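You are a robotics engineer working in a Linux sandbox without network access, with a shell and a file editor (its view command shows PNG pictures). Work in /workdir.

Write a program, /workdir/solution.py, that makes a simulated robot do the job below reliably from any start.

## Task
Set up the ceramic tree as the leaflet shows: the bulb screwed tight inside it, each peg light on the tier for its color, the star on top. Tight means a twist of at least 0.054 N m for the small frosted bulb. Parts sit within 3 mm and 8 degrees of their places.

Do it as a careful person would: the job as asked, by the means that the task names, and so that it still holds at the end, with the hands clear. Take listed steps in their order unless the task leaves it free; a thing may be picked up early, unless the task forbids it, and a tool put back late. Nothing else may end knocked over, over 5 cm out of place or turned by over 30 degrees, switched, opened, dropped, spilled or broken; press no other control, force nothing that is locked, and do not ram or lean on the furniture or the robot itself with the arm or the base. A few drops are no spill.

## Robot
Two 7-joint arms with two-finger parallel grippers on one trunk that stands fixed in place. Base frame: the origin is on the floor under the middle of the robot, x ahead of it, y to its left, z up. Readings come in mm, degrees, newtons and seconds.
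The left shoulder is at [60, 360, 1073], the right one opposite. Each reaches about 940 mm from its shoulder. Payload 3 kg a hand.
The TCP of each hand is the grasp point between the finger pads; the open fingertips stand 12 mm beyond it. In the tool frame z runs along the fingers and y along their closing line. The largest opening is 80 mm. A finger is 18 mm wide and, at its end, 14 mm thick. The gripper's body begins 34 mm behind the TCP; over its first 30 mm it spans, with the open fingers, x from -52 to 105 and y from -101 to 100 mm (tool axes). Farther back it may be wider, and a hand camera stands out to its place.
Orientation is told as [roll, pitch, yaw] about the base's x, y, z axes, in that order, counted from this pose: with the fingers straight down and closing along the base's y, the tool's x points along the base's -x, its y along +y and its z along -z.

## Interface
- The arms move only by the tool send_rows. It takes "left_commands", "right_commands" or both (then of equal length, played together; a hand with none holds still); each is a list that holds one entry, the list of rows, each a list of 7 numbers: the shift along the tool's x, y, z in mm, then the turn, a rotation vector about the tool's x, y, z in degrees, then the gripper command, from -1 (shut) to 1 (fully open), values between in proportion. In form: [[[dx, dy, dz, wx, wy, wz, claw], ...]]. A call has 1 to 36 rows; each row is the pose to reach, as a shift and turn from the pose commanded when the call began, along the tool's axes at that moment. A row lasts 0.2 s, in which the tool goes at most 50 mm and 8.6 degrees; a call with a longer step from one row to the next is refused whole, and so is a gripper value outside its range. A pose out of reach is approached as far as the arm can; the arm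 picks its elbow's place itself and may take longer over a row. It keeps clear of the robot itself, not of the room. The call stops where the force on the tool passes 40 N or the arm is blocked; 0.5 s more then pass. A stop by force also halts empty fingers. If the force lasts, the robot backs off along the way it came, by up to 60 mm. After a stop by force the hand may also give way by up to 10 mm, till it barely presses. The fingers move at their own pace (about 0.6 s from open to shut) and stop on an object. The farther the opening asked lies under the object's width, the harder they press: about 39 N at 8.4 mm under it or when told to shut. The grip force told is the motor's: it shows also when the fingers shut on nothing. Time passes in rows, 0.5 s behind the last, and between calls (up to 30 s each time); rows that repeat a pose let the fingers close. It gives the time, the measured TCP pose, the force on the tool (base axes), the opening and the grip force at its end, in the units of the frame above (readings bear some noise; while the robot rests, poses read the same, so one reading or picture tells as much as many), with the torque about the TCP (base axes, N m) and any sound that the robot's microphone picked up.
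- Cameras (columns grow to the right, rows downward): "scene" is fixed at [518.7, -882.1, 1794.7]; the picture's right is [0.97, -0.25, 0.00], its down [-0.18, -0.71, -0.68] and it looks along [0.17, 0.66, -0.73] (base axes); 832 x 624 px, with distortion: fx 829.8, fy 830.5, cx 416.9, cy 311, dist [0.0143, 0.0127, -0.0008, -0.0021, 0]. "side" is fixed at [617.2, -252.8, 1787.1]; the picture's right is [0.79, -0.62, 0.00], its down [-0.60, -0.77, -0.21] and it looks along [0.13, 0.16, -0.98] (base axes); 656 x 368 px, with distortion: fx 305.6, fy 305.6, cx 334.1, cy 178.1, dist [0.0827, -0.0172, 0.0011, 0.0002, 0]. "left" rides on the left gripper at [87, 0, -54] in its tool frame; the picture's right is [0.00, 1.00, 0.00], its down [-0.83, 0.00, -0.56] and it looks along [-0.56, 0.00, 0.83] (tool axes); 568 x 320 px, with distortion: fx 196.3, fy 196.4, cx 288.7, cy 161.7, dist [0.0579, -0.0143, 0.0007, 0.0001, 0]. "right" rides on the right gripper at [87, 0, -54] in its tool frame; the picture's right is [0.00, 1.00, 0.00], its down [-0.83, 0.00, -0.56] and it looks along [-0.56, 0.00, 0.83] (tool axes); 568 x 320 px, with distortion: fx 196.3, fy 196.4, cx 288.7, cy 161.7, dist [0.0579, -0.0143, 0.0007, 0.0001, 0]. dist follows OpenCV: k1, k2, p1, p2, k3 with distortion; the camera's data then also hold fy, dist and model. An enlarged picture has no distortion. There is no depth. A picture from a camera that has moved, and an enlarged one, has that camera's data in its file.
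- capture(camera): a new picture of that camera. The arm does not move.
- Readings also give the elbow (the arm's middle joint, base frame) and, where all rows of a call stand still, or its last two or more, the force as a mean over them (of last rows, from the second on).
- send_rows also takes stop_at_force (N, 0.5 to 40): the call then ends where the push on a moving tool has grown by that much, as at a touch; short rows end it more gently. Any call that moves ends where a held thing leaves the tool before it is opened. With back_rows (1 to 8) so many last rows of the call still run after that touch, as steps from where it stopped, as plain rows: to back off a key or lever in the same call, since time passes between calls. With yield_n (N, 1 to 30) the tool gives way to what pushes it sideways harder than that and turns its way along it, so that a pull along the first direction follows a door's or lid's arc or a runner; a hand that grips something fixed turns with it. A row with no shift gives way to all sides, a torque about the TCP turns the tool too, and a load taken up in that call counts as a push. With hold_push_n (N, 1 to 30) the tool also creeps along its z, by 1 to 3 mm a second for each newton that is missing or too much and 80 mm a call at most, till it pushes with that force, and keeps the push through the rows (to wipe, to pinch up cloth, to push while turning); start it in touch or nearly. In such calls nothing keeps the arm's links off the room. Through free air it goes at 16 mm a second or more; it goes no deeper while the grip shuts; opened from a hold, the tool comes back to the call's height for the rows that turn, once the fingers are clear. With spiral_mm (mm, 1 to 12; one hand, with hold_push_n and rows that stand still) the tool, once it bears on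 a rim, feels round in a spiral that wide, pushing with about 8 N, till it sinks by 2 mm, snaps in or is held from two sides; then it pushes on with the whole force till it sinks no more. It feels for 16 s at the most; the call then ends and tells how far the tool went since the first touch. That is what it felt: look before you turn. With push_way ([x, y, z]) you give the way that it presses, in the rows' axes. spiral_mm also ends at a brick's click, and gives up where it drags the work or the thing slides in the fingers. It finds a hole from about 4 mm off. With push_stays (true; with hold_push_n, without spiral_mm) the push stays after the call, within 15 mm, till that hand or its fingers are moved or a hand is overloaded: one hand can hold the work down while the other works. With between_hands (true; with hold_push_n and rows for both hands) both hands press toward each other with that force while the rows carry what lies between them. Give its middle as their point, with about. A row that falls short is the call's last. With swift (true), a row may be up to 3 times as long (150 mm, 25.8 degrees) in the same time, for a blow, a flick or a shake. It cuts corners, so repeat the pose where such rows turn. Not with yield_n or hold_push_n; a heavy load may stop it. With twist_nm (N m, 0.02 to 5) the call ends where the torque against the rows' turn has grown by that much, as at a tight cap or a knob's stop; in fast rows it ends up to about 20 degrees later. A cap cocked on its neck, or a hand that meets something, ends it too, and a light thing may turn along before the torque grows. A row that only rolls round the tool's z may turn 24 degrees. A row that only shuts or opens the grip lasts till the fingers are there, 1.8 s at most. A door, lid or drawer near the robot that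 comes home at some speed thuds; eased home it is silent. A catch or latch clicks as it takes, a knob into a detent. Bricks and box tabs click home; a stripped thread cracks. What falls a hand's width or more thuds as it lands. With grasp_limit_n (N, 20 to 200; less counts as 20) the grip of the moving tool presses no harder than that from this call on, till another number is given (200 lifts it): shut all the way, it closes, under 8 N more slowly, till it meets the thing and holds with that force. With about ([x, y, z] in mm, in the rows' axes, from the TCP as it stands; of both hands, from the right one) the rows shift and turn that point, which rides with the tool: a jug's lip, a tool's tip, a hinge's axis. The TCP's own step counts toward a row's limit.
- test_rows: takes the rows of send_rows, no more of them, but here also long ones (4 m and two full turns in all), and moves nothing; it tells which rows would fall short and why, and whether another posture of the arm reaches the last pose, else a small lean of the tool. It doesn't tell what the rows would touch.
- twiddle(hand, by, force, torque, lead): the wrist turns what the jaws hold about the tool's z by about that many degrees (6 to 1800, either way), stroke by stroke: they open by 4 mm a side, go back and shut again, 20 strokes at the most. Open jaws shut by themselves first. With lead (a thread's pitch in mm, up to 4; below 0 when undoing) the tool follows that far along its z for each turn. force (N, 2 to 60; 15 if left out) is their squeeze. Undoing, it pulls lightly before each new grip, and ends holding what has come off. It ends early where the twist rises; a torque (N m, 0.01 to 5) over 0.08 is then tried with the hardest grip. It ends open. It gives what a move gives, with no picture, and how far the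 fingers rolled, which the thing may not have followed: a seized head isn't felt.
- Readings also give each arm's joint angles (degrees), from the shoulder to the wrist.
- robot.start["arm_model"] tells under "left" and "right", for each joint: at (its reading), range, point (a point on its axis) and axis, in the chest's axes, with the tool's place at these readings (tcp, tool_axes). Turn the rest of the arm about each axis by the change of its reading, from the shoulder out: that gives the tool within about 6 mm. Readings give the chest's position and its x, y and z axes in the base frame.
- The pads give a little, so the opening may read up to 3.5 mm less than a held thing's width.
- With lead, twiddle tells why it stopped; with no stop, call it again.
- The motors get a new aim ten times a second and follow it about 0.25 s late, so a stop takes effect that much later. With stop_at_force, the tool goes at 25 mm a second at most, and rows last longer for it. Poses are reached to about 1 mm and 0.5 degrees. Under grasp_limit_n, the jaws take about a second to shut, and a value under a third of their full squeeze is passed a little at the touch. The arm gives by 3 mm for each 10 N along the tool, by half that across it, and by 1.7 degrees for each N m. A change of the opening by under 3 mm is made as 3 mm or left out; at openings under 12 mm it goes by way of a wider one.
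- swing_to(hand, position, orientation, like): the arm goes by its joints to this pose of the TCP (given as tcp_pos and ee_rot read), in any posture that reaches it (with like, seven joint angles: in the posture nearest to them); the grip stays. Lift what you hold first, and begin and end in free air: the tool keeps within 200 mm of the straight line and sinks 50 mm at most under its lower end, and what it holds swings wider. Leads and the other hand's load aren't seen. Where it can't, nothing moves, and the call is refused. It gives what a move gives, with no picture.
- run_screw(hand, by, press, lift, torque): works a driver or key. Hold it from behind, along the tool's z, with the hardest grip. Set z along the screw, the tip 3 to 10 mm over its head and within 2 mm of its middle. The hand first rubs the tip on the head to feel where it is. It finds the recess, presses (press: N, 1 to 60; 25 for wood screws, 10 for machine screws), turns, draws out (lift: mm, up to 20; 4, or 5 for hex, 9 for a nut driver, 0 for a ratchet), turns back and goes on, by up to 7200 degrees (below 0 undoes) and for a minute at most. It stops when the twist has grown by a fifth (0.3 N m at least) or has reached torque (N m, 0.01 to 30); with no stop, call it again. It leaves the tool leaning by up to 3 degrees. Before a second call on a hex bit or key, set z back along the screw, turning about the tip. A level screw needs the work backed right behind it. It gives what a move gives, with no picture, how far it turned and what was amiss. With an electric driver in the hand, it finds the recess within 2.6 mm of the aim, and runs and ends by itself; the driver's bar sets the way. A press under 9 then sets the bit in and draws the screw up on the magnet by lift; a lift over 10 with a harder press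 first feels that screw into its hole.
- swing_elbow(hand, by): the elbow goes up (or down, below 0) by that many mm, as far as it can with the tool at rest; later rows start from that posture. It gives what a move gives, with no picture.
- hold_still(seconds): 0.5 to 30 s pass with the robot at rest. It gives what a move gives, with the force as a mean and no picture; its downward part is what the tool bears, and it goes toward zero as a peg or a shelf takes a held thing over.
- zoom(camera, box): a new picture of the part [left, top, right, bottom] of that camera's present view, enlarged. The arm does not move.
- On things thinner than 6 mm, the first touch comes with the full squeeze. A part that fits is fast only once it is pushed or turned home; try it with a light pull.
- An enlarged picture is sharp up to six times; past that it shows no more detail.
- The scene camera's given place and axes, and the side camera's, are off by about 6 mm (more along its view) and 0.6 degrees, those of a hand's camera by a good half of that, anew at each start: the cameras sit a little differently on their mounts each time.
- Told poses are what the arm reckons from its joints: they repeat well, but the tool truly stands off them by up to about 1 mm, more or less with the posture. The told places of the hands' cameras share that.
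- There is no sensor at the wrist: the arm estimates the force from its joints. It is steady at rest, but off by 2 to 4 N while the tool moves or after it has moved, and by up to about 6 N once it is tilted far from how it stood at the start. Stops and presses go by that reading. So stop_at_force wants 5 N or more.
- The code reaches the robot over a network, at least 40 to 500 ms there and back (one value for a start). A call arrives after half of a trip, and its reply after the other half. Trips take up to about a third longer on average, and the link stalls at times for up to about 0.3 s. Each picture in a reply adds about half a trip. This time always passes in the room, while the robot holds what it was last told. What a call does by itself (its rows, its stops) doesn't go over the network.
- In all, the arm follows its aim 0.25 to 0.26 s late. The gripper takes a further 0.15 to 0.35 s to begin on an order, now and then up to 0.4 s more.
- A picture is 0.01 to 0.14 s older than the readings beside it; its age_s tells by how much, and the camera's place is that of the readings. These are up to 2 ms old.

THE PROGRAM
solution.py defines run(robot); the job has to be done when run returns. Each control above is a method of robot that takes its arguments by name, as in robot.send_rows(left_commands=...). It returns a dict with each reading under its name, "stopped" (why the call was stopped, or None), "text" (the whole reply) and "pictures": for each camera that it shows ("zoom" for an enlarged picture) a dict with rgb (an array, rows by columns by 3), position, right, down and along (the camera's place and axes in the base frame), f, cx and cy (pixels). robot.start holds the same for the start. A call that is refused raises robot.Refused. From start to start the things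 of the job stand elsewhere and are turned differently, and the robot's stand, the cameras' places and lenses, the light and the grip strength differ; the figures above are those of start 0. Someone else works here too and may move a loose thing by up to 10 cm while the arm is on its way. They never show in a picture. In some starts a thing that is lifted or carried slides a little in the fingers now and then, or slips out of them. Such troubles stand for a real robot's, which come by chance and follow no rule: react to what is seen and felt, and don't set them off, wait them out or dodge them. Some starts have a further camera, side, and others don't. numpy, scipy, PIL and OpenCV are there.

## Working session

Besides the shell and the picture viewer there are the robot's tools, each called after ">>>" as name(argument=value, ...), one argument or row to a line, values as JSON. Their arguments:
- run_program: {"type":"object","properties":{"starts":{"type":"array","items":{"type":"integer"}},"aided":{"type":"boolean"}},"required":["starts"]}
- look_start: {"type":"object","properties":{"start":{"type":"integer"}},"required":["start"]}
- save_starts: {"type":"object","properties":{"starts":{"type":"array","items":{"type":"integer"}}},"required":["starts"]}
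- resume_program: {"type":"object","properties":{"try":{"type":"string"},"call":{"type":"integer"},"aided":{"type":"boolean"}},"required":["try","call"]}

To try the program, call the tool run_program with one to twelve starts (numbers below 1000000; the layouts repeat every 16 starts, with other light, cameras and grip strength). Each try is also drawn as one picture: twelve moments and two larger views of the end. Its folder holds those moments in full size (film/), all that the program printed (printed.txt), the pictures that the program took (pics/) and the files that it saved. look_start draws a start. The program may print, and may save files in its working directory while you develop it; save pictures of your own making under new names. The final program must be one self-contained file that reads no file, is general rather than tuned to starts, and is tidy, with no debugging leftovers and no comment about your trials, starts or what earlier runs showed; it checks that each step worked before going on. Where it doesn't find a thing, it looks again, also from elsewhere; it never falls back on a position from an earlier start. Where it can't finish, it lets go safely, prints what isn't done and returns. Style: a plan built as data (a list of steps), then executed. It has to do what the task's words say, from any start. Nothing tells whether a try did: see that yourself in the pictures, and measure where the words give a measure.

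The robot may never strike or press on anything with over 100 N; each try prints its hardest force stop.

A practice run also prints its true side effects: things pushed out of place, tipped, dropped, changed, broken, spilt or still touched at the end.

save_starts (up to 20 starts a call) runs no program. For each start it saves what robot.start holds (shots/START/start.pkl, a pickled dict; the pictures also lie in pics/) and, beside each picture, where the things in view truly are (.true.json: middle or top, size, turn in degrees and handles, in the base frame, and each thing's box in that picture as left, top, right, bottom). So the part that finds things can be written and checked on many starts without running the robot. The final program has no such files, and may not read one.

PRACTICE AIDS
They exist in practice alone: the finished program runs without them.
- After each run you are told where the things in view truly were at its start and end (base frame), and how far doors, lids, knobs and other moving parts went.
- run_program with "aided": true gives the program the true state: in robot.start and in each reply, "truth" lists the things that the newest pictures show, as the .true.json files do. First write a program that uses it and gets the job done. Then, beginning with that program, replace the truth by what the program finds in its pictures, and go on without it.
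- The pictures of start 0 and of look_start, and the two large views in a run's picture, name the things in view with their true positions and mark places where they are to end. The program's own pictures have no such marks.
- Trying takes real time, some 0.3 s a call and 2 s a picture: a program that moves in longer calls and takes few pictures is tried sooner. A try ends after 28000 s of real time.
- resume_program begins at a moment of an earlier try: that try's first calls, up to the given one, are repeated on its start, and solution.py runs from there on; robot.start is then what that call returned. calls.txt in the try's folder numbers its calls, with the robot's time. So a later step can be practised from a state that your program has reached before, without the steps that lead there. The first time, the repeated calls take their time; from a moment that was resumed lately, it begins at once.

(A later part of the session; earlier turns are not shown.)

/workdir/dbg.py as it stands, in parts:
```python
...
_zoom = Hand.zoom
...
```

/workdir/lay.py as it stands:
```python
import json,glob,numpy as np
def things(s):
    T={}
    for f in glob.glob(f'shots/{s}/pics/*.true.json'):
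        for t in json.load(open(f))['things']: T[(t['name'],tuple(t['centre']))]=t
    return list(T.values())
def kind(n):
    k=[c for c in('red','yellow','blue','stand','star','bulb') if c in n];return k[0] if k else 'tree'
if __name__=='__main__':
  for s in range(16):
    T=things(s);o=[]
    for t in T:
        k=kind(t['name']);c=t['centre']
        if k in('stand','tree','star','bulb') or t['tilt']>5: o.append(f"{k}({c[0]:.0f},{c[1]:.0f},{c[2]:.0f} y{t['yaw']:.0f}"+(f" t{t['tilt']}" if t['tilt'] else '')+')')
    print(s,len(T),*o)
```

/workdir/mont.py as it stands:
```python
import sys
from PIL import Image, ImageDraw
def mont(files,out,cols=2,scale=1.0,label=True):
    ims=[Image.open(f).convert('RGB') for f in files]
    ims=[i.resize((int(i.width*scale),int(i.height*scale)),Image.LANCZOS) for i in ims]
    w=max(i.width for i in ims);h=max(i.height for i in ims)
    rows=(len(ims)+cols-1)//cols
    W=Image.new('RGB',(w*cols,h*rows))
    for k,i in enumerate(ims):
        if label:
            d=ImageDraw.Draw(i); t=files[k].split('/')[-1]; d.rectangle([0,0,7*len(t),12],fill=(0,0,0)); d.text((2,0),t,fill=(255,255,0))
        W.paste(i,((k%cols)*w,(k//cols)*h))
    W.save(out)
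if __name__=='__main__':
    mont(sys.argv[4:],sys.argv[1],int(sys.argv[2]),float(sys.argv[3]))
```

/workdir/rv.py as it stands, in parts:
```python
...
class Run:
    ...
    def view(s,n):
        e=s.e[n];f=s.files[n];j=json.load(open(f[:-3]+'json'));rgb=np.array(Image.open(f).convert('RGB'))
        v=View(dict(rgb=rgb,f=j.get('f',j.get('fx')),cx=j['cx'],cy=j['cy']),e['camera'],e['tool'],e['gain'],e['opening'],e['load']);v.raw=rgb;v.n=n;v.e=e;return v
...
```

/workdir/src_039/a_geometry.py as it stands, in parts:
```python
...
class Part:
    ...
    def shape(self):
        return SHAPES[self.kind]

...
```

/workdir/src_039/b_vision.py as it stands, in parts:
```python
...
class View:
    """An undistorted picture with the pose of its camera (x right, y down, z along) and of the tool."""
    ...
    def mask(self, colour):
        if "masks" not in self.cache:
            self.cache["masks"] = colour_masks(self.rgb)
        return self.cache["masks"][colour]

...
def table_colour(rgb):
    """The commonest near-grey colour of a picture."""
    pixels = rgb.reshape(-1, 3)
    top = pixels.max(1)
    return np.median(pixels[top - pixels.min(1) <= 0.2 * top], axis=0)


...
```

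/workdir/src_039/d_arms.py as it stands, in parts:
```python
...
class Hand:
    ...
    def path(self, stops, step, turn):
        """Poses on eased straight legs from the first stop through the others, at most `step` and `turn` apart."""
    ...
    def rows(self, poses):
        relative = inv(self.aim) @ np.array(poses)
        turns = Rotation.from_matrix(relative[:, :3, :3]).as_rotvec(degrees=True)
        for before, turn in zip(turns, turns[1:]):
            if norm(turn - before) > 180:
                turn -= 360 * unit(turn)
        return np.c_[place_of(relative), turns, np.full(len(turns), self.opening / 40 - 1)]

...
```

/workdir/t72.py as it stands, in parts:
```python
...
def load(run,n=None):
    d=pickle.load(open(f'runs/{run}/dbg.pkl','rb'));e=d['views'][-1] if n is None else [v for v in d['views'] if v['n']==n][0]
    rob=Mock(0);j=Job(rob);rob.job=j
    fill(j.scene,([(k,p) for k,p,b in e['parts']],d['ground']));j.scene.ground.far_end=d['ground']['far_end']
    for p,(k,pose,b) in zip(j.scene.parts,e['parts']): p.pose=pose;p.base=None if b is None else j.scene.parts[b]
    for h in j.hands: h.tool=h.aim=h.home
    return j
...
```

>>> run_program(
  starts=[5011,5012,5013,5014,5015,5016,5017,5018,5023,5024],
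  aided=true,
)

```text
start 5011: the program ran to its end; ended at 1384 s after 550 calls; force stops 0; side effects: none; picture: runs/039_start5011/film.png
truly, at the start (base frame, mm): white tree stand middle [848.0, 74.0, 774.0], turned -133.0 degrees; green ceramic tree middle [782.0, 289.0, 857.0], turned -102.0 degrees; red peg light middle [647.0, -208.0, 769.0], turned 59.0 degrees; red peg light middle [819.0, -268.0, 769.0], turned 103.0 degrees; red peg light middle [656.0, 4.0, 769.0], turned -15.0 degrees; red peg light middle [725.0, -120.0, 780.0], turned 180.0 degrees; red peg light middle [645.0, -256.0, 769.0], turned -9.0 degrees; yellow peg light middle [719.0, 99.0, 769.0], turned 109.0 degrees; yellow peg light middle [775.0, -120.0, 780.0], turned 180.0 degrees; yellow peg light middle [562.0, 82.0, 769.0], turned 164.0 degrees; yellow peg light middle [725.0, -170.0, 780.0], turned 180.0 degrees; blue peg light middle [577.0, -110.0, 769.0], turned 147.0 degrees; blue peg light middle [603.0, 21.0, 769.0], turned -71.0 degrees; blue peg light middle [775.0, -170.0, 780.0], turned 180.0 degrees; gold tree star middle [619.0, 281.0, 791.0], turned -89.0 degrees; small frosted bulb middle [616.0, 197.0, 761.0], turned -66.0 degrees
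truly, at the end (base frame, mm): white tree stand middle [702.0, 113.0, 774.0], turned 176.0 degrees; green ceramic tree middle [703.0, 111.0, 882.0], turned -4.0 degrees; red peg light middle [775.0, 83.0, 830.0], turned 134.0 degrees; red peg light middle [697.0, 35.0, 830.0], turned -142.0 degrees; red peg light middle [754.0, 172.0, 830.0], turned 134.0 degrees; red peg light middle [627.0, 94.0, 830.0], turned 134.0 degrees; red peg light middle [662.0, 179.0, 830.0], turned 85.0 degrees; yellow peg light middle [659.0, 75.0, 876.0], turned 67.0 degrees; yellow peg light middle [747.0, 150.0, 876.0], turned 68.0 degrees; yellow peg light middle [665.0, 157.0, 876.0], turned 101.0 degrees; yellow peg light middle [741.0, 69.0, 876.0], turned -4.0 degrees; blue peg light middle [738.0, 130.0, 920.0], turned 68.0 degrees; blue peg light middle [670.0, 135.0, 920.0], turned -164.0 degrees; blue peg light middle [700.0, 74.0, 920.0], turned 176.0 degrees; gold tree star middle [703.0, 113.0, 999.0], turned -4.0 degrees; small frosted bulb middle [702.0, 113.0, 811.0], turned -44.0 degrees
Could not set the red pegs into their tier: the red part can't be picked up.
The tree is set up.

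start 5012: the program ran to its end; ended at 1006 s after 515 calls; force stops 0; side effects: none; picture: runs/039_start5012/film.png
truly, at the start (base frame, mm): white tree stand middle [859.0, -18.0, 774.0], turned 38.0 degrees; green ceramic tree middle [750.0, 214.0, 857.0], turned -96.0 degrees; red peg light middle [559.0, 12.0, 769.0], turned -152.0 degrees; red peg light middle [809.0, -326.0, 769.0], turned -18.0 degrees; red peg light middle [927.0, -136.0, 769.0], turned -62.0 degrees; red peg light middle [725.0, -220.0, 780.0], turned 180.0 degrees; red peg light middle [754.0, -368.0, 769.0], turned 53.0 degrees; yellow peg light middle [740.0, -64.0, 769.0], turned -132.0 degrees; yellow peg light middle [775.0, -220.0, 780.0], turned 180.0 degrees; yellow peg light middle [783.0, -365.0, 769.0], turned 122.0 degrees; yellow peg light middle [725.0, -270.0, 780.0], turned -180.0 degrees; blue peg light middle [621.0, -225.0, 769.0], turned -63.0 degrees; blue peg light middle [599.0, -266.0, 769.0], turned 178.0 degrees; blue peg light middle [775.0, -270.0, 780.0], turned -180.0 degrees; gold tree star middle [597.0, 183.0, 791.0], turned -96.0 degrees; small frosted bulb middle [559.0, 317.0, 761.0], turned -135.0 degrees
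truly, at the end (base frame, mm): white tree stand middle [672.0, 21.0, 774.0], turned 63.0 degrees; green ceramic tree middle [671.0, 20.0, 882.0], turned -87.0 degrees; red peg light middle [595.0, 15.0, 830.0], turned -118.0 degrees; red peg light middle [738.0, -22.0, 830.0], turned 33.0 degrees; red peg light middle [733.0, 70.0, 830.0], turned -152.0 degrees; red peg light middle [644.0, 93.0, 830.0], turned 15.0 degrees; red peg light middle [653.0, -56.0, 830.0], turned 120.0 degrees; yellow peg light middle [711.0, 63.0, 876.0], turned -16.0 degrees; yellow peg light middle [629.0, 59.0, 876.0], turned 28.0 degrees; yellow peg light middle [634.0, -23.0, 876.0], turned 66.0 degrees; yellow peg light middle [716.0, -18.0, 876.0], turned 19.0 degrees; blue peg light middle [690.0, 55.0, 920.0], turned -134.0 degrees; blue peg light middle [634.0, 18.0, 920.0], turned 107.0 degrees; blue peg light middle [694.0, -13.0, 920.0], turned -147.0 degrees; gold tree star middle [672.0, 20.0, 999.0], turned -87.0 degrees; small frosted bulb middle [672.0, 21.0, 811.0], turned -97.0 degrees
The tree is set up.

start 5013: the program ran to its end; ended at 999 s after 530 calls; force stops 0; side effects: none; picture: runs/039_start5013/film.png
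truly, at the start (base frame, mm): white tree stand middle [820.0, 117.0, 774.0], turned 165.0 degrees; green ceramic tree middle [781.0, 361.0, 857.0], turned 3.0 degrees; red peg light middle [872.0, -47.0, 769.0], turned -28.0 degrees; red peg light middle [886.0, -77.0, 769.0], turned 19.0 degrees; red peg light middle [614.0, -217.0, 769.0], turned 109.0 degrees; red peg light middle [725.0, -120.0, 780.0], turned 180.0 degrees; red peg light middle [623.0, 143.0, 769.0], turned 80.0 degrees; yellow peg light middle [667.0, 69.0, 769.0], turned -135.0 degrees; yellow peg light middle [775.0, -120.0, 780.0], turned 180.0 degrees; yellow peg light middle [580.0, -113.0, 769.0], turned -132.0 degrees; yellow peg light middle [725.0, -170.0, 780.0], turned -180.0 degrees; blue peg light middle [692.0, -223.0, 769.0], turned -127.0 degrees; blue peg light middle [620.0, 76.0, 769.0], turned 33.0 degrees; blue peg light middle [775.0, -170.0, 780.0], turned -180.0 degrees; gold tree star middle [668.0, 319.0, 791.0], turned -86.0 degrees; small frosted bulb middle [769.0, 240.0, 761.0], turned 45.0 degrees
truly, at the end (base frame, mm): white tree stand middle [772.0, 112.0, 774.0], turned 121.0 degrees; green ceramic tree middle [772.0, 113.0, 882.0], turned -179.0 degrees; red peg light middle [727.0, 48.0, 830.0], turned 84.0 degrees; red peg light middle [698.0, 135.0, 830.0], turned -35.0 degrees; red peg light middle [819.0, 50.0, 830.0], turned -71.0 degrees; red peg light middle [846.0, 137.0, 830.0], turned 50.0 degrees; red peg light middle [771.0, 190.0, 830.0], turned -39.0 degrees; yellow peg light middle [731.0, 152.0, 876.0], turned -179.0 degrees; yellow peg light middle [732.0, 71.0, 876.0], turned 158.0 degrees; yellow peg light middle [814.0, 71.0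, 876.0], turned -86.0 degrees; yellow peg light middle [813.0, 153.0, 876.0], turned 105.0 degrees; blue peg light middle [772.0, 151.0, 920.0], turned -170.0 degrees; blue peg light middle [739.0, 92.0, 920.0], turned 109.0 degrees; blue peg light middle [806.0, 93.0, 920.0], turned -113.0 degrees; gold tree star middle [773.0, 112.0, 999.0], turned 1.0 degrees; small frosted bulb middle [772.0, 112.0, 811.0], turned -162.0 degrees
Could not set the stand within reach: the fingers missed the bulb part.
The tree is set up.

start 5014: the program ran to its end; ended at 1000 s after 531 calls; force stops 0; side effects: none; picture: runs/039_start5014/film.png
truly, at the start (base frame, mm): white tree stand middle [849.0, 17.0, 774.0], turned -70.0 degrees; green ceramic tree middle [778.0, 242.0, 857.0], turned -87.0 degrees; red peg light middle [632.0, -313.0, 769.0], turned -105.0 degrees; red peg light middle [759.0, -93.0, 769.0], turned 140.0 degrees; red peg light middle [624.0, -212.0, 769.0], turned -135.0 degrees; red peg light middle [725.0, -220.0, 780.0], turned 180.0 degrees; red peg light middle [630.0, 76.0, 769.0], turned 151.0 degrees; yellow peg light middle [623.0, -91.0, 769.0], turned 144.0 degrees; yellow peg light middle [775.0, -220.0, 780.0], turned 180.0 degrees; yellow peg light middle [710.0, -76.0, 769.0], turned 58.0 degrees; yellow peg light middle [725.0, -270.0, 780.0], turned 180.0 degrees; blue peg light middle [735.0, 93.0, 769.0], turned -127.0 degrees; blue peg light middle [819.0, -324.0, 769.0], turned -49.0 degrees; blue peg light middle [775.0, -270.0, 780.0], turned 180.0 degrees; gold tree star middle [631.0, 190.0, 791.0], turned -87.0 degrees; small frosted bulb middle [571.0, 323.0, 761.0], turned -174.0 degrees
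truly, at the end (base frame, mm): white tree stand middle [752.0, 32.0, 774.0], turned -106.0 degrees; green ceramic tree middle [752.0, 31.0, 882.0], turned -105.0 degrees; red peg light middle [826.0, 59.0, 830.0], turned 5.0 degrees; red peg light middle [710.0, -34.0, 830.0], turned 151.0 degrees; red peg light middle [802.0, -30.0, 830.0], turned 15.0 degrees; red peg light middle [678.0, 52.0, 830.0], turned -167.0 degrees; red peg light middle [749.0, 109.0, 830.0], turned 138.0 degrees; yellow peg light middle [703.0, 2.0, 876.0], turned -156.0 degrees; yellow peg light middle [803.0, 60.0, 876.0], turned -75.0 degrees; yellow peg light middle [782.0, -19.0, 876.0], turned 146.0 degrees; yellow peg light middle [724.0, 81.0, 876.0], turned 51.0 degrees; blue peg light middle [781.0, 58.0, 920.0], turned 98.0 degrees; blue peg light middle [716.0, 41.0, 920.0], turned -125.0 degrees; blue peg light middle [763.0, -7.0, 920.0], turned 140.0 degrees; gold tree star middle [753.0, 31.0, 999.0], turned -106.0 degrees; small frosted bulb middle [752.0, 32.0, 811.0], turned -117.0 degrees
Could not set the tree on the stand: the tree part slipped out of the fingers.
The tree is set up.

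start 5015: the program ran to its end; ended at 998 s after 485 calls; force stops 0; side effects: none; picture: runs/039_start5015/film.png
truly, at the start (base frame, mm): white tree stand middle [862.0, 96.0, 774.0], turned -39.0 degrees; green ceramic tree middle [782.0, 361.0, 857.0], turned -46.0 degrees; red peg light middle [590.0, 137.0, 769.0], turned -94.0 degrees; red peg light middle [627.0, -213.0, 769.0], turned -98.0 degrees; red peg light middle [679.0, -16.0, 769.0], turned 18.0 degrees; red peg light middle [725.0, -120.0, 780.0], turned 180.0 degrees; red peg light middle [793.0, -253.0, 769.0], turned -158.0 degrees; yellow peg light middle [618.0, -159.0, 769.0], turned 0.0 degrees; yellow peg light middle [775.0, -120.0, 780.0], turned 180.0 degrees; yellow peg light middle [632.0, 145.0, 769.0], turned 14.0 degrees; yellow peg light middle [725.0, -170.0, 780.0], turned 180.0 degrees; blue peg light middle [584.0, -203.0, 769.0], turned 71.0 degrees; blue peg light middle [562.0, 107.0, 769.0], turned 24.0 degrees; blue peg light middle [775.0, -170.0, 780.0], turned 180.0 degrees; gold tree star middle [627.0, 320.0, 791.0], turned -99.0 degrees; small frosted bulb middle [707.0, 73.0, 761.0], turned 98.0 degrees
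truly, at the end (base frame, mm): white tree stand middle [733.0, 87.0, 774.0], turned -150.0 degrees; green ceramic tree middle [733.0, 88.0, 882.0], turned 151.0 degrees; red peg light middle [809.0, 71.0, 830.0], turned 128.0 degrees; red peg light middle [741.0, 9.0, 830.0], turned 36.0 degrees; red peg light middle [770.0, 155.0, 830.0], turned -147.0 degrees; red peg light middle [680.0, 144.0, 830.0], turned 44.0 degrees; red peg light middle [662.0, 54.0, 830.0], turned 160.0 degrees; yellow peg light middle [748.0, 30.0, 876.0], turned 17.0 degrees; yellow peg light middle [676.0, 71.0, 876.0], turned 135.0 degrees; yellow peg light middle [788.0, 102.0, 876.0], turned -75.0 degrees; yellow peg light middle [717.0, 143.0, 876.0], turned 136.0 degrees; blue peg light middle [751.0, 120.0, 920.0], turned 57.0 degrees; blue peg light middle [694.0, 86.0, 920.0], turned 10.0 degrees; blue peg light middle [752.0, 53.0, 920.0], turned -163.0 degrees; gold tree star middle [732.0, 87.0, 999.0], turned -30.0 degrees; small frosted bulb middle [733.0, 87.0, 811.0], turned 19.0 degrees
Could not look closely at the parts that lie: the bulb part is not where it was.
The tree is set up.

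start 5016: the program ran to its end; ended at 1109 s after 507 calls; force stops 0; side effects: none; picture: runs/039_start5016/film.png
truly, at the start (base frame, mm): white tree stand middle [856.0, -1.0, 774.0], turned 4.0 degrees; green ceramic tree middle [775.0, 211.0, 857.0], turned -96.0 degrees; red peg light middle [614.0, -68.0, 769.0], turned 115.0 degrees; red peg light middle [768.0, -98.0, 769.0], turned 8.0 degrees; red peg light middle [640.0, -153.0, 769.0], turned -114.0 degrees; red peg light middle [730.0, -214.0, 780.0], turned -180.0 degrees; red peg light middle [726.0, -72.0, 769.0], turned 53.0 degrees; yellow peg light middle [580.0, -290.0, 769.0], turned -95.0 degrees; yellow peg light middle [780.0, -213.0, 780.0], turned -180.0 degrees; yellow peg light middle [647.0, -306.0, 769.0], turned -95.0 degrees; yellow peg light middle [730.0, -264.0, 780.0], turned -180.0 degrees; blue peg light middle [552.0, -117.0, 769.0], turned 53.0 degrees; blue peg light middle [651.0, 22.0, 769.0], turned -177.0 degrees; blue peg light middle [780.0, -263.0, 780.0], turned -180.0 degrees; gold tree star middle [622.0, 181.0, 791.0], turned -96.0 degrees; small frosted bulb middle [649.0, 127.0, 770.0], turned 15.0 degrees
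truly, at the end (base frame, mm): white tree stand middle [671.0, 29.0, 774.0], turned 67.0 degrees; green ceramic tree middle [672.0, 28.0, 882.0], turned 37.0 degrees; red peg light middle [745.0, 55.0, 830.0], turned -129.0 degrees; red peg light middle [719.0, -33.0, 830.0], turned 15.0 degrees; red peg light middle [627.0, -35.0, 830.0], turned -45.0 degrees; red peg light middle [597.0, 51.0, 830.0], turned 60.0 degrees; red peg light middle [670.0, 107.0, 830.0], turned -156.0 degrees; yellow peg light middle [729.0, 21.0, 876.0], turned 138.0 degrees; yellow peg light middle [679.0, 86.0, 876.0], turned 52.0 degrees; yellow peg light middle [664.0, -28.0, 876.0], turned -103.0 degrees; yellow peg light middle [614.0, 37.0, 876.0], turned 69.0 degrees; blue peg light middle [633.0, 24.0, 920.0], turned -30.0 degrees; blue peg light middle [686.0, 65.0, 920.0], turned 85.0 degrees; blue peg light middle [695.0, -3.0, 920.0], turned -142.0 degrees; gold tree star middle [671.0, 29.0, 999.0], turned -143.0 degrees; small frosted bulb middle [671.0, 29.0, 811.0], turned 155.0 degrees
Could not look closely at the parts that lie: the bulb part is not where it was.
The tree is set up.

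start 5017: the program ran to its end; ended at 1309 s after 613 calls; force stops 1, the hardest at 41 N; side effects: none; picture: runs/039_start5017/film.png
truly, at the start (base frame, mm): white tree stand middle [865.0, -87.0, 774.0], turned -93.0 degrees; green ceramic tree middle [781.0, 161.0, 857.0], turned 84.0 degrees; red peg light middle [746.0, -202.0, 769.0], turned -140.0 degrees; red peg light middle [758.0, -204.0, 756.0], turned -13.0 degrees; red peg light middle [623.0, -375.0, 769.0], turned 60.0 degrees; red peg light middle [725.0, -320.0, 780.0], turned 180.0 degrees; red peg light middle [610.0, -201.0, 769.0], turned 60.0 degrees; yellow peg light middle [682.0, -54.0, 769.0], turned 110.0 degrees; yellow peg light middle [775.0, -320.0, 780.0], turned 180.0 degrees; yellow peg light middle [644.0, -118.0, 769.0], turned -42.0 degrees; yellow peg light middle [725.0, -370.0, 780.0], turned 180.0 degrees; blue peg light middle [760.0, -20.0, 769.0], turned 69.0 degrees; blue peg light middle [558.0, -156.0, 769.0], turned -35.0 degrees; blue peg light middle [775.0, -370.0, 780.0], turned 180.0 degrees; gold tree star middle [664.0, 131.0, 791.0], turned -97.0 degrees; small frosted bulb middle [685.0, 346.0, 761.0], turned -108.0 degrees
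truly, at the end (base frame, mm): white tree stand middle [634.0, -7.0, 774.0], turned -78.0 degrees; green ceramic tree middle [635.0, -6.0, 882.0], turned -168.0 degrees; red peg light middle [619.0, 69.0, 830.0], turned 160.0 degrees; red peg light middle [558.0, 0.0, 830.0], turned -130.0 degrees; red peg light middle [604.0, -79.0, 830.0], turned -175.0 degrees; red peg light middle [694.0, -59.0, 830.0], turned -40.0 degrees; red peg light middle [703.0, 32.0, 830.0], turned -173.0 degrees; yellow peg light middle [587.0, 24.0, 876.0], turned 58.0 degrees; yellow peg light middle [667.0, 41.0, 876.0], turned 87.0 degrees; yellow peg light middle [604.0, -56.0, 876.0], turned -104.0 degrees; yellow peg light middle [685.0, -39.0, 876.0], turned -136.0 degrees; blue peg light middle [673.0, -19.0, 920.0], turned 89.0 degrees; blue peg light middle [607.0, -34.0, 920.0], turned -83.0 degrees; blue peg light middle [628.0, 30.0, 920.0], turned 157.0 degrees; gold tree star middle [635.0, -7.0, 999.0], turned -168.0 degrees; small frosted bulb middle [634.0, -7.0, 811.0], turned 151.0 degrees
Could not set the stand within reach: the right arm was held up.
The tree is set up.

start 5018: the program ran to its end; ended at 1271 s after 574 calls; force stops 0; side effects: none; picture: runs/039_start5018/film.png
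truly, at the start (base frame, mm): white tree stand middle [842.0, 88.0, 774.0], turned -177.0 degrees; green ceramic tree middle [758.0, 373.0, 857.0], turned -69.0 degrees; red peg light middle [619.0, 33.0, 769.0], turned 11.0 degrees; red peg light middle [584.0, -206.0, 769.0], turned -72.0 degrees; red peg light middle [607.0, -1.0, 769.0], turned 115.0 degrees; red peg light middle [715.0, -113.0, 780.0], turned 178.0 degrees; red peg light middle [565.0, 141.0, 769.0], turned 4.0 degrees; yellow peg light middle [622.0, -243.0, 769.0], turned 26.0 degrees; yellow peg light middle [765.0, -115.0, 780.0], turned 178.0 degrees; yellow peg light middle [679.0, 93.0, 769.0], turned -157.0 degrees; yellow peg light middle [713.0, -163.0, 780.0], turned 178.0 degrees; blue peg light middle [713.0, 35.0, 769.0], turned -58.0 degrees; blue peg light middle [565.0, 27.0, 769.0], turned 67.0 degrees; blue peg light middle [763.0, -165.0, 780.0], turned 178.0 degrees; gold tree star middle [680.0, 259.0, 791.0], turned -68.0 degrees; small frosted bulb middle [590.0, 360.0, 762.0], turned -164.0 degrees
truly, at the end (base frame, mm): white tree stand middle [724.0, 86.0, 774.0], turned 127.0 degrees; green ceramic tree middle [726.0, 87.0, 882.0], turned 127.0 degrees; red peg light middle [699.0, 160.0, 830.0], turned -118.0 degrees; red peg light middle [647.0, 84.0, 830.0], turned -179.0 degrees; red peg light middle [787.0, 134.0, 830.0], turned -89.0 degrees; red peg light middle [703.0, 12.0, 830.0], turned -79.0 degrees; red peg light middle [789.0, 42.0, 830.0], turned -129.0 degrees; yellow peg light middle [718.0, 29.0, 876.0], turned 20.0 degrees; yellow peg light middle [668.0, 94.0, 876.0], turned 103.0 degrees; yellow peg light middle [733.0, 144.0, 876.0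], turned 74.0 degrees; yellow peg light middle [782.0, 79.0, 876.0], turned 34.0 degrees; blue peg light middle [756.0, 110.0, 920.0], turned -95.0 degrees; blue peg light middle [689.0, 101.0, 920.0], turned -45.0 degrees; blue peg light middle [730.0, 47.0, 920.0], turned -159.0 degrees; gold tree star middle [725.0, 86.0, 999.0], turned -53.0 degrees; small frosted bulb middle [724.0, 86.0, 811.0], turned -12.0 degrees
Could not look closely at the parts that lie: the bulb part is not where it was.
Could not look closely at the parts that lie: the bulb part is not where it was.
The tree is set up.

start 5023: the program ran to its end; ended at 575 s after 237 calls; force stops 0; side effects: none; picture: runs/039_start5023/film.png
truly, at the start (base frame, mm): white tree stand middle [863.0, 14.0, 774.0], turned 144.0 degrees; green ceramic tree middle [763.0, 254.0, 857.0], turned -83.0 degrees; red peg light middle [579.0, 75.0, 769.0], turned -168.0 degrees; red peg light middle [740.0, 49.0, 769.0], turned 25.0 degrees; red peg light middle [672.0, -93.0, 769.0], turned 73.0 degrees; red peg light middle [725.0, -220.0, 780.0], turned 180.0 degrees; red peg light middle [640.0, -78.0, 756.0], turned -152.0 degrees; yellow peg light middle [706.0, 40.0, 769.0], turned 6.0 degrees; yellow peg light middle [775.0, -220.0, 780.0], turned 180.0 degrees; yellow peg light middle [679.0, -57.0, 769.0], turned -83.0 degrees; yellow peg light middle [725.0, -270.0, 780.0], turned 180.0 degrees; blue peg light middle [651.0, -56.0, 769.0], turned -47.0 degrees; blue peg light middle [776.0, -118.0, 769.0], turned -57.0 degrees; blue peg light middle [775.0, -270.0, 780.0], turned 180.0 degrees; gold tree star middle [621.0, 193.0, 791.0], turned -83.0 degrees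; small frosted bulb middle [567.0, 237.0, 761.0], turned 156.0 degrees
truly, at the end (base frame, mm): white tree stand middle [863.0, 14.0, 774.0], turned 144.0 degrees; green ceramic tree middle [763.0, 254.0, 857.0], turned -83.0 degrees; red peg light middle [579.0, 75.0, 769.0], turned -168.0 degrees; red peg light middle [740.0, 49.0, 769.0], turned 25.0 degrees; red peg light middle [672.0, -93.0, 769.0], turned 73.0 degrees; red peg light middle [725.0, -220.0, 780.0], turned 180.0 degrees; red peg light middle [640.0, -78.0, 756.0], turned -152.0 degrees; yellow peg light middle [706.0, 40.0, 769.0], turned 6.0 degrees; yellow peg light middle [775.0, -220.0, 780.0], turned 180.0 degrees; yellow peg light middle [679.0, -57.0, 769.0], turned -83.0 degrees; yellow peg light middle [725.0, -270.0, 780.0], turned 180.0 degrees; blue peg light middle [651.0, -56.0, 769.0], turned -47.0 degrees; blue peg light middle [776.0, -118.0, 769.0], turned -57.0 degrees; blue peg light middle [775.0, -270.0, 780.0], turned 180.0 degrees; gold tree star middle [621.0, 193.0, 791.0], turned -83.0 degrees; small frosted bulb middle [567.0, 237.0, 761.0], turned 156.0 degrees
Could not set the stand within reach: there is no room for the stand.
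Could not set the stand within reach: there is no room for the stand.
Could not set the stand within reach: there is no room for the stand.
Could not set the stand within reach: there is no room for the stand.
Could not set the stand within reach: there is no room for the stand.
Could not set the stand within reach: there is no room for the stand.
Could not set the stand within reach: there is no room for the stand.
Could not set the stand within reach: there is no room for the stand.
Could not set the stand within reach: there is no room for the stand.
Not done: set the bulb into the socket; screw the bulb tight; set the tree on the stand; set the red pegs into their tier; set the yellow pegs into their tier; set the blue pegs into their tier; set the star on top; look the tree over.

start 5024: the program ran to its end; ended at 1151 s after 583 calls; force stops 0; side effects: none; picture: runs/039_start5024/film.png
truly, at the start (base frame, mm): white tree stand middle [854.0, 13.0, 774.0], turned 37.0 degrees; green ceramic tree middle [774.0, 255.0, 857.0], turned -95.0 degrees; red peg light middle [592.0, -281.0, 769.0], turned 43.0 degrees; red peg light middle [748.0, -351.0, 769.0], turned -145.0 degrees; red peg light middle [851.0, -75.0, 756.0], turned -147.0 degrees; red peg light middle [719.0, -204.0, 780.0], turned 178.0 degrees; red peg light middle [840.0, -322.0, 769.0], turned 21.0 degrees; yellow peg light middle [587.0, -190.0, 769.0], turned 150.0 degrees; yellow peg light middle [769.0, -206.0, 780.0], turned 178.0 degrees; yellow peg light middle [681.0, -65.0, 769.0], turned -172.0 degrees; yellow peg light middle [717.0, -254.0, 780.0], turned 178.0 degrees; blue peg light middle [661.0, -21.0, 769.0], turned 113.0 degrees; blue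 peg light middle [573.0, -105.0, 756.0], turned -122.0 degrees; blue peg light middle [767.0, -256.0, 780.0], turned 178.0 degrees; gold tree star middle [622.0, 222.0, 791.0], turned -95.0 degrees; small frosted bulb middle [637.0, 363.0, 770.0], turned 170.0 degrees
truly, at the end (base frame, mm): white tree stand middle [669.0, 49.0, 774.0], turned -59.0 degrees; green ceramic tree middle [671.0, 49.0, 882.0], turned 122.0 degrees; red peg light middle [729.0, -2.0, 830.0], turned -104.0 degrees; red peg light middle [651.0, 125.0, 830.0], turned 115.0 degrees; red peg light middle [640.0, -23.0, 830.0], turned -105.0 degrees; red peg light middle [592.0, 55.0, 830.0], turned 77.0 degrees; red peg light middle [736.0, 90.0, 830.0], turned -157.0 degrees; yellow peg light middle [656.0, -8.0, 876.0], turned 107.0 degrees; yellow peg light middle [683.0, 105.0, 876.0], turned 89.0 degrees; yellow peg light middle [613.0, 62.0, 876.0], turned 128.0 degrees; yellow peg light middle [726.0, 35.0, 876.0], turned -99.0 degrees; blue peg light middle [703.0, 69.0, 920.0], turned 176.0 degrees; blue peg light middle [636.0, 67.0, 920.0], turned -170.0 degrees; blue peg light middle [671.0, 10.0, 920.0], turned -100.0 degrees; gold tree star middle [670.0, 49.0, 999.0], turned -59.0 degrees; small frosted bulb middle [669.0, 49.0, 811.0], turned 124.0 degrees
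Could not set the tree on the stand: the red part slipped out of the fingers.
The tree is set up.
```

```bash
cd /workdir; cp tmp/sol_037_clean.py solution.py; for d in runs/039_*; do echo "== $d"; grep -E "STRESS table|GAUGE" $d/dbg.txt | head -6 | awk '{printf "%s %s; ", $(NF-1), $NF} END{print ""}'; grep -E "TROUBLE|WORLD|SLIDE" $d/dbg.txt | grep -v "WORLD small frosted bulb.*811\|tcp dist 172\|tcp dist 102" | cut -c1-190 | head -9; done; echo; sed -n 15,75p runs/039_start5023/dbg.txt | grep -v "send_rows\|miss \|swing_to" | cut -c1-170
```

```text
== runs/039_start5011
table 745.0; bulb 749.4; yellow 749.9; bulb 750.2; stand 750.1; tree 750.1; 
[  47  136.5]   WORLD small frosted bulb [616. 197. 761.] -> [614. 201. 761.] tcp dist 19
[  48  139.4]   WORLD small frosted bulb [614. 201. 761.] -> [611. 207. 765.] tcp dist 21
[  53  156.5]   WORLD small frosted bulb [ 720. -283.  764.] -> [ 719. -279.  761.] tcp dist 25
[  85  261.9]   WORLD red peg light [ 645. -256.  769.] -> [ 651. -296.  756.] tcp dist 90
[  98  287.2]   WORLD small frosted bulb [699. 112. 822.] -> [699. 111. 818.] tcp dist 9
[ 256  756.5] TROUBLE run:2340 | <lambda>:2318 | mount:2489 | mount:2223 | clear:2206 the red part can't be picked up
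[ 490 1251.1]   SLIDE tree tool axes [ 0.9 -2.7  0.3] base [-0.4  2.8 -0.3] tilt 1
== runs/039_start5012
table 745.0; bulb 749.2; bulb 749.8; stand 749.5; red 749.5; red 749.7; 
[  40   86.5]   WORLD small frosted bulb [639. 397. 761.] -> [644. 395. 761.] tcp dist 21
[  41   88.6]   WORLD small frosted bulb [644. 395. 761.] -> [654. 392. 761.] tcp dist 63
[ 209  499.0]   WORLD green ceramic tree [670.  21. 883.] -> [667.  18. 884.] tcp dist 91
[ 211  500.9]   WORLD green ceramic tree [667.  18. 884.] -> [670.  21. 882.] tcp dist 90
[ 219  511.3]   WORLD green ceramic tree [670.  21. 882.] -> [667.  17. 884.] tcp dist 90
[ 221  513.3]   WORLD green ceramic tree [667.  17. 884.] -> [670.  21. 882.] tcp dist 91
== runs/039_start5013
table 755.0; bulb 751.3; red 751.2; red 750.7; bulb 750.6; bulb 750.4; 
[  65  160.3]   WORLD small frosted bulb [769. 240. 761.] -> [736. 193. 761.] tcp dist 53
[  68  168.2] TROUBLE run:2340 | bring_stand:2185 | free:2197 | <genexpr>:2197 | <genexpr>:2197 | park:2104 | transfer:2082 | pick:1969 the fingers missed the bulb part
[  97  228.2]   SLIDE bulb tool axes [-1.4  0.4  3.3] base [ 0.4 -0.2 -3.5] tilt 90
== runs/039_start5014
table 755.0; bulb 751.1; blue 750.0; bulb 749.9; stand 749.8; tree 749.8; 
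[ 132  330.3] TROUBLE run:2340 | mount_tree:2228 | mount:2489 | mount:2217 | <genexpr>:2217 | transfer:2082 | pick:1974 | move:2431 | move:1042 the tree part slipped out of the fingers
== runs/039_start5015
table 755.0; bulb 751.7; bulb 751.1; stand 750.9; tree 750.9; red 750.4; 
[  24   49.9]   WORLD small frosted bulb [707.  73. 761.] -> [740. 137. 761.] tcp dist 129
[  25   49.9]   WORLD small frosted bulb [740. 137. 761.] -> [743. 145. 761.] tcp dist 136
[  27   54.8] TROUBLE run:2340 | examine:1937 | locate:1879 the bulb part is not where it was
[ 120  338.6]   WORLD white tree stand [729.  80. 775.] -> [732.  87. 774.] tcp dist 40
== runs/039_start5016
table 755.0; bulb 755.0; blue 750.6; bulb 750.3; stand 750.0; tree 750.0; 
[  24   52.8]   WORLD small frosted bulb [649. 127. 770.] -> [683. 141. 770.] tcp dist 98
[  27   58.0] TROUBLE run:2340 | examine:1937 | locate:1879 the bulb part is not where it was
== runs/039_start5017
table 755.0; bulb 751.4; red 751.0; yellow 750.7; bulb 750.6; bulb 750.5; 
[  88  203.1]   WORLD red peg light [ 746. -202.  769.] -> [ 736. -193.  756.] tcp dist 54
[  88  203.1]   WORLD red peg light [ 758. -204.  756.] -> [ 764. -205.  756.] tcp dist 40
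[  88  203.1] TROUBLE run:2340 | bring_stand:2185 | free:2197 | <genexpr>:2197 | <genexpr>:2197 | park:2104 | transfer:2080 | pick:2425 | reach_for:1961 | move:2431 | move:1044 the right arm
[ 218  551.7]   WORLD white tree stand [630. -11. 774.] -> [636.  -7. 774.] tcp dist 41
== runs/039_start5018
table 755.0; bulb 751.7; yellow 750.8; blue 751.2; bulb 751.4; stand 751.4; 
[  71  168.6]   WORLD small frosted bulb [599. 477. 761.] -> [594. 477. 761.] tcp dist 8
[  72  170.9]   WORLD small frosted bulb [594. 477. 761.] -> [584. 477. 761.] tcp dist 62
[  76  180.1] TROUBLE run:2340 | examine:1937 | locate:1879 the bulb part is not where it was
[ 112  269.5] TROUBLE run:2340 | examine:1937 | locate:1879 the bulb part is not where it was
[ 197  531.8]   WORLD white tree stand [719.  81. 775.] -> [723.  86. 774.] tcp dist 42
== runs/039_start5023
table 755.0; bulb 751.2; red 750.4; bulb 750.4; red 750.2; bulb 750.2; 
[  32   70.4] TROUBLE run:2340 | bring_stand:2177 | choose_site:1632 there is no room for the stand
[  57  130.7] TROUBLE run:2340 | bring_stand:2177 | choose_site:1632 there is no room for the stand
[  82  191.7] TROUBLE run:2340 | bring_stand:2177 | choose_site:1632 there is no room for the stand
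[ 107  252.0] TROUBLE run:2340 | bring_stand:2177 | choose_site:1632 there is no room for the stand
[ 132  314.6] TROUBLE run:2340 | bring_stand:2177 | choose_site:1632 there is no room for the stand
[ 158  377.5] TROUBLE run:2340 | bring_stand:2177 | choose_site:1632 there is no room for the stand
[ 183  438.6] TROUBLE run:2340 | bring_stand:2177 | choose_site:1632 there is no room for the stand
[ 208  499.6] TROUBLE run:2340 | bring_stand:2177 | choose_site:1632 there is no room for the stand
[ 233  560.5] TROUBLE run:2340 | bring_stand:2177 | choose_site:1632 there is no room for the stand
== runs/039_start5024
table 755.0; bulb 755.0; red 750.7; blue 750.5; blue 750.5; bulb 750.5; 
[  70  151.5]   WORLD small frosted bulb [719. 436. 761.] -> [708. 438. 761.] tcp dist 12
[ 149  395.4] TROUBLE run:2340 | mount_tree:2227 | free:2197 | <genexpr>:2197 | <genexpr>:2197 | park:2104 | transfer:2084 | place:2094 | set_down:1995 | bring_over:1981 | travel:1782 | move

[  23   41.4] IDENTIFY True 16 table 749.2602091777758 6s
[  23   41.4]       boards [(array([724.7, 287.2]), 6, array([145.2,  72.8]))]
[  23   41.4]       stand [865.1  13.2 790.3] tilt 0 
[  23   41.4]       tree [764.6 254.1 838.8] tilt 0 
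[  23   41.4]       star [621.3 192.1 800.2] tilt 0 
[  23   41.4]       bulb [566.  231.8 760.3] tilt 90 
[  23   41.4]       red [580.4  74.2 768.3] tilt 0 
[  23   41.4]       red [741.3  48.1 768.3] tilt 0 
[  23   41.4]       red [ 725.6 -220.8  779.3] tilt 0 
[  23   41.4]       red [673.1 -93.6 768.3] tilt 0 
[  23   41.4]       red [640.7 -79.1 755.4] tilt 96 
[  23   41.4]       yellow [ 776.1 -220.9  779.3] tilt 0 
[  23   41.4]       yellow [ 725.1 -270.8  779.3] tilt 0 
[  23   41.4]       yellow [707.2  39.1 768.3] tilt 0 
[  23   41.4]       yellow [680.  -57.7 768.3] tilt 0 
[  23   41.4]       blue [652.  -56.6 768.3] tilt 0 
[  23   41.4]       blue [ 777.1 -118.8  768.3] tilt 0 
[  23   41.4]       blue [ 774.8 -271.   779.3] tilt 0 
[  23   41.4] STRESS table 755.0
[  28   60.1]   fit locate bulb [26, 28] q 0.93 moved [-1.1  0.4 -4.6] turn [ 0.2 -0.1  0.2] ERR [-0.3 -0.6  0.4] tilt 90.2/90
[  28   60.1]    GAUGE bulb 751.2
[  32   70.4]   fit locate red [30, 32] q 0.97 moved [-1.3 -0.  -1.7] turn [1.3 0.1 0.5] ERR [-0.7 -0.7 -0.4] tilt 95.1/95
[  32   70.4]    GAUGE red 750.4
[  32   70.4] TROUBLE run:2340 | bring_stand:2177 | choose_site:1632 there is no room for the stand
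[  48  103.2] IDENTIFY True 16 table 750.4241222931897 10s
[  48  103.2]       boards [(array([725.4, 287.1]), 6, array([145.2,  72.8]))]
[  48  103.2]       stand [865.8  13.5 791.4] tilt 0 
[  48  103.2]       tree [765.  254.4 838.3] tilt 0 
[  48  103.2]       star [621.7 192.4 799.3] tilt 0 
[  48  103.2]       bulb [566.1 232.4 761.4] tilt 90 
[  48  103.2]       red [ 726.3 -220.9  780.4] tilt 0 
[  48  103.2]       red [580.6  74.8 769.4] tilt 0 
[  48  103.2]       red [741.7  48.5 769.4] tilt 0 
[  48  103.2]       red [673.3 -93.4 769.4] tilt 0 
[  48  103.2]       red [640.8 -78.8 756.5] tilt 95 
[  48  103.2]       yellow [ 725.8 -271.   780.4] tilt 0 
[  48  103.2]       yellow [ 776.5 -221.   780.4] tilt 0 
[  48  103.2]       yellow [707.6  39.5 769.4] tilt 0 
[  48  103.2]       yellow [680.2 -57.5 769.4] tilt 0 
[  48  103.2]       blue [ 777.4 -118.8  769.4] tilt 0 
[  48  103.2]       blue [652.2 -56.3 769.4] tilt 0 
[  48  103.2]       blue [ 775.8 -271.2  780.4] tilt 0 
```

```bash
cd /workdir; cat rv.py | head -30; cat > t78.py <<'EOF'
from mock import *
from PIL import Image
def views_of(run,ns):
    d=pickle.load(open(f'runs/{run}/dbg.pkl','rb'));out=[]
    for e in d['views']:
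        if e['n'] in ns:
            f=glob.glob(f'runs/{run}/pics/{e["n"]:03d}_*zoom*.png')[0];j=json.load(open(f[:-4]+'.json'))
            out.append(View(dict(rgb=np.array(Image.open(f).convert('RGB')),f=j['f'],cx=j['cx'],cy=j['cy']),e['camera'],e['tool'],e['gain'],e['opening']))
    return d,out
if __name__=='__main__':
    d,V=views_of('039_start5023',range(11,24));rows=[]
    for v in V:
        a=np.clip(v.rgb*170,0,255).astype(np.uint8);m=np.zeros_like(a);m[v.mask('wood')]=(200,130,50);m[v.mask('table')]=(120,120,120)
        rows.append(np.hstack([a,m]))
    print([ (e['hand'],1/e['gain']) for e in d['views'][:6]])
    im=np.vstack([np.hstack(rows[i:i+2]) for i in (0,2,4)]);cv2.imwrite('tmp/w.png',cv2.resize(im,None,fx=.7,fy=.7,interpolation=cv2.INTER_AREA)[...,::-1])
EOF
ls runs/039_start5023/pics | sed -n 9,22p; python3 t78.py
```

```text
"""offline replay of views saved by dbg.py"""
import sys,time,pickle,glob,json,os
exec(''.join(open(f).read() for f in sorted(glob.glob('src/*.py'))))
from PIL import Image,ImageDraw
from mont import mont
np.set_printoptions(precision=1,suppress=True,linewidth=190)
def kind(n):
    k=[c for c in('red','yellow','blue','stand','star','bulb') if c in n];return k[0] if k else 'tree'
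HH={'stand':24,'tree':98.5,'star':29.5,'bulb':26.5}
class Run:
    def __init__(s,r):
        s.dir=glob.glob(f'runs/{r}*')[0] if not os.path.isdir(f'runs/{r}') else f'runs/{r}';s.d=pickle.load(open(s.dir+'/dbg.pkl','rb'));s.e={e['n']:e for e in s.d['views']}
        s.files=dict(zip(s.e,sorted(glob.glob(s.dir+'/pics/*_zoom.png'),key=lambda f:int(os.path.basename(f).split('_')[0]))))
    def view(s,n):
        e=s.e[n];f=s.files[n];j=json.load(open(f[:-3]+'json'));rgb=np.array(Image.open(f).convert('RGB'))
        v=View(dict(rgb=rgb,f=j.get('f',j.get('fx')),cx=j['cx'],cy=j['cy']),e['camera'],e['tool'],e['gain'],e['opening'],e['load']);v.raw=rgb;v.n=n;v.e=e;return v
    def parts(s,n):
        L=s.e[n]['parts'];P=[Part(k,p) for k,p,b in L]
        for p,(_,_,b) in zip(P,L): p.base=None if b is None else P[b]
        return P
    def ground(s):
        g=Ground.__new__(Ground);g.__dict__.update(s.d['ground']);B=[]
        for b in g.boards: x=Board.__new__(Board);x.__dict__.update(b);B.append(x)
        g.boards=B;return g
    def err(s,n,k,pose):
        c=carry(pose,HH.get(k,19.5)*UP);T=[t for t in s.e[n]['truth'] if kind(t['name'])==k]
        if not T: return None
        t=min(T,key=lambda t:norm(c-t['centre']));return c-t['centre']
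def show(v,name,edges=(),hulls=(),S=1,pts=()):
    im=Image.fromarray(v.raw);im=im.resize((int(im.width*S),int(im.height*S)),Image.LANCZOS);d=ImageDraw.Draw(im)
005_zoom.json
005_zoom.png
006_zoom.json
006_zoom.png
010_zoom.json
010_zoom.png
011_zoom.json
011_zoom.png
015_zoom.json
015_zoom.png
018_zoom.json
018_zoom.png
020_zoom.json
020_zoom.pngTraceback (most recent call last):
  File "/workdir/t78.py", line 11, in <module>
    d,V=views_of('039_start5023',range(11,24));rows=[]
        ~~~~~~~~^^^^^^^^^^^^^^^^^^^^^^^^^^^^^^
  File "/workdir/t78.py", line 7, in views_of
    f=glob.glob(f'runs/{run}/pics/{e["n"]:03d}_*zoom*.png')[0];j=json.load(open(f[:-4]+'.json'))
      ~~~~~~~~~~~~~~~~~~~~~~~~~~~~~~~~~~~~~~~~~~~~~~~~~~~~~^^^
IndexError: list index out of range
```

```bash
cd /workdir; cat > t78.py <<'EOF'
from rv import *
R=Run(sys.argv[1]);V=[R.view(n) for n in R.e if 11<=n<=23];rows=[]
for v in V:
    a=np.clip(v.rgb*170,0,255).astype(np.uint8);m=np.zeros_like(a);m[v.mask('wood')]=(200,130,50);m[v.mask('table')]=(120,120,120)
    rows.append(np.hstack([a,m]))
print([(v.e['hand'],1/v.e['gain']) for v in V[::3]],V[0].size)
im=np.vstack([np.hstack(rows[i:i+2]) for i in (0,2,4)]);s=1700/im.shape[1];cv2.imwrite('tmp/w.png',cv2.resize(im,None,fx=s,fy=s,interpolation=cv2.INTER_AREA)[...,::-1])
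EOF
python3 t78.py 039_start5023
```

```text
[('left', array([160., 153., 141.], dtype=float32)), ('right', array([129., 139., 126.], dtype=float32))] (319, 568)
```

View /workdir/tmp/w.png

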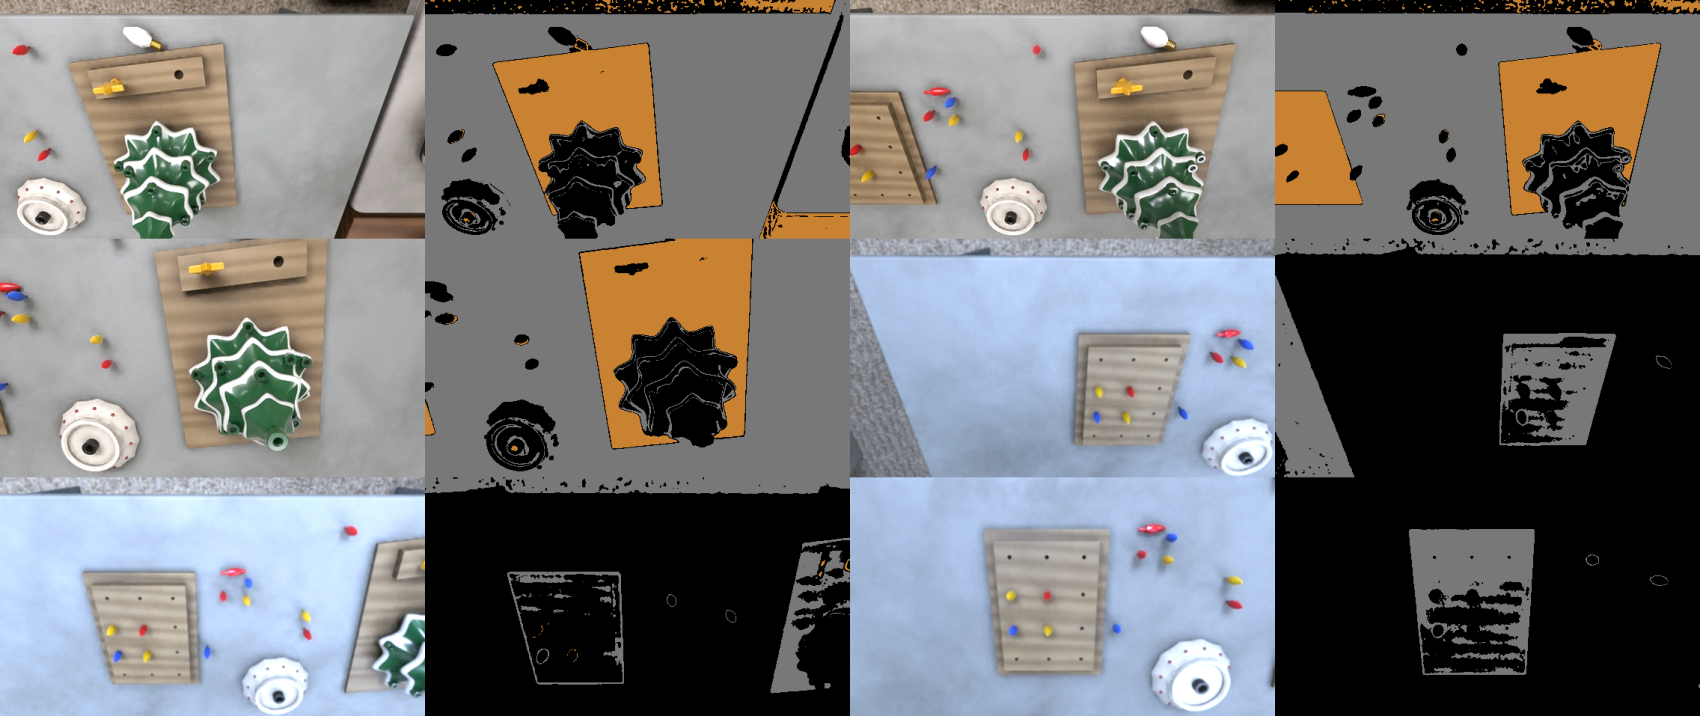

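```bash
cd /workdir; cat > t79.py <<'EOF'
from rv import *
def new(rgb):
    pixels = rgb[::4, ::4].reshape(-1, 3) + 1
    tints = np.log(pixels[:, ::2] / pixels[:, 1:2])
    crowds = cKDTree(tints).query_ball_point(tints[::20], 0.06)
    return np.median(pixels[max(crowds, key=len)], axis=0), max(map(len,crowds))/len(pixels), tints, crowds
if __name__=='__main__':
  out=[];seen=set()
  for d in sorted(glob.glob('runs/0[1-3]*')):
    st=d.split('start')[1]
    if st in seen or not os.path.exists(d+'/calls.txt'): continue
    Z=sorted(glob.glob(d+'/pics/*_zoom.png'),key=lambda f:int(os.path.basename(f).split('_')[0]))[:8];got={}
    for f in Z:
        j=json.load(open(f[:-3]+'json'));p=j['position']
        if abs(abs(p[1])-330)<25 and p[2]>1130 and 480<p[0]<540: got.setdefault(p[1]>0,f)
    if len(got)==2: seen.add(st)
    for side,f in got.items():
        rgb=np.array(Image.open(f).convert('RGB')).astype(np.float32);a=table_colour(rgb);b,share,tints,crowds=new(rgb)
        t=np.log(b[::2]/b[1]);far=[len(c)/len(tints) for c,x in zip(crowds,tints[::20]) if norm(x-t)>0.15]
        out.append((np.abs(np.log(a/b)).max(),1-b.min()/b.max(),share,max(far),d[5:],side,a,b))
  print(len(out));A=np.array([o[:4] for o in out]);print('diff, table sat, share, rival share');print(np.percentile(A,[0,5,50,95,99,100],axis=0).round(3).tolist())
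  for o in sorted(out,key=lambda o:-o[0])[:6]+sorted(out,key=lambda o:o[2]-o[3])[:4]: print('%.3f %.2f %.2f %.2f'%o[:4],*o[4:])
EOF
time python3 t79.py
```

```text
254
diff, table sat, share, rival share
[[0.0, 0.013, 0.592, 0.025], [0.006, 0.033, 0.603, 0.042], [0.008, 0.07, 0.714, 0.134], [0.026, 0.131, 0.786, 0.275], [0.06, 0.165, 0.82, 0.286], [0.405, 0.222, 0.858, 0.296]]
0.405 0.22 0.72 0.16 039_start5023 False [129. 139. 126.] [147. 178. 189.]
0.104 0.05 0.60 0.27 017_start3 False [157. 161. 155.] [167. 175. 172.]
0.065 0.05 0.67 0.22 024_start2029 False [133. 137. 133.] [138. 145. 142.]
0.056 0.04 0.67 0.20 023_start2012 False [138. 143. 139.] [144. 150. 147.]
0.039 0.07 0.74 0.14 033_start4015 False [142. 152. 150.] [146. 157. 156.]
0.038 0.04 0.68 0.21 026_start3005 False [154. 159. 154.] [159. 165. 160.]
0.021 0.05 0.60 0.30 026_start3011 False [148. 149. 142.] [150. 152. 145.]
0.007 0.11 0.59 0.28 039_start5018 False [157. 150. 139.] [158. 151. 140.]
0.016 0.08 0.60 0.29 024_start2037 False [136. 133. 124.] [137. 134. 126.]
0.007 0.08 0.60 0.28 020_start1701 False [156. 154. 143.] [157. 155. 144.]
real	1m11.357s
user	1m7.095s
sys	0m2.648s
```

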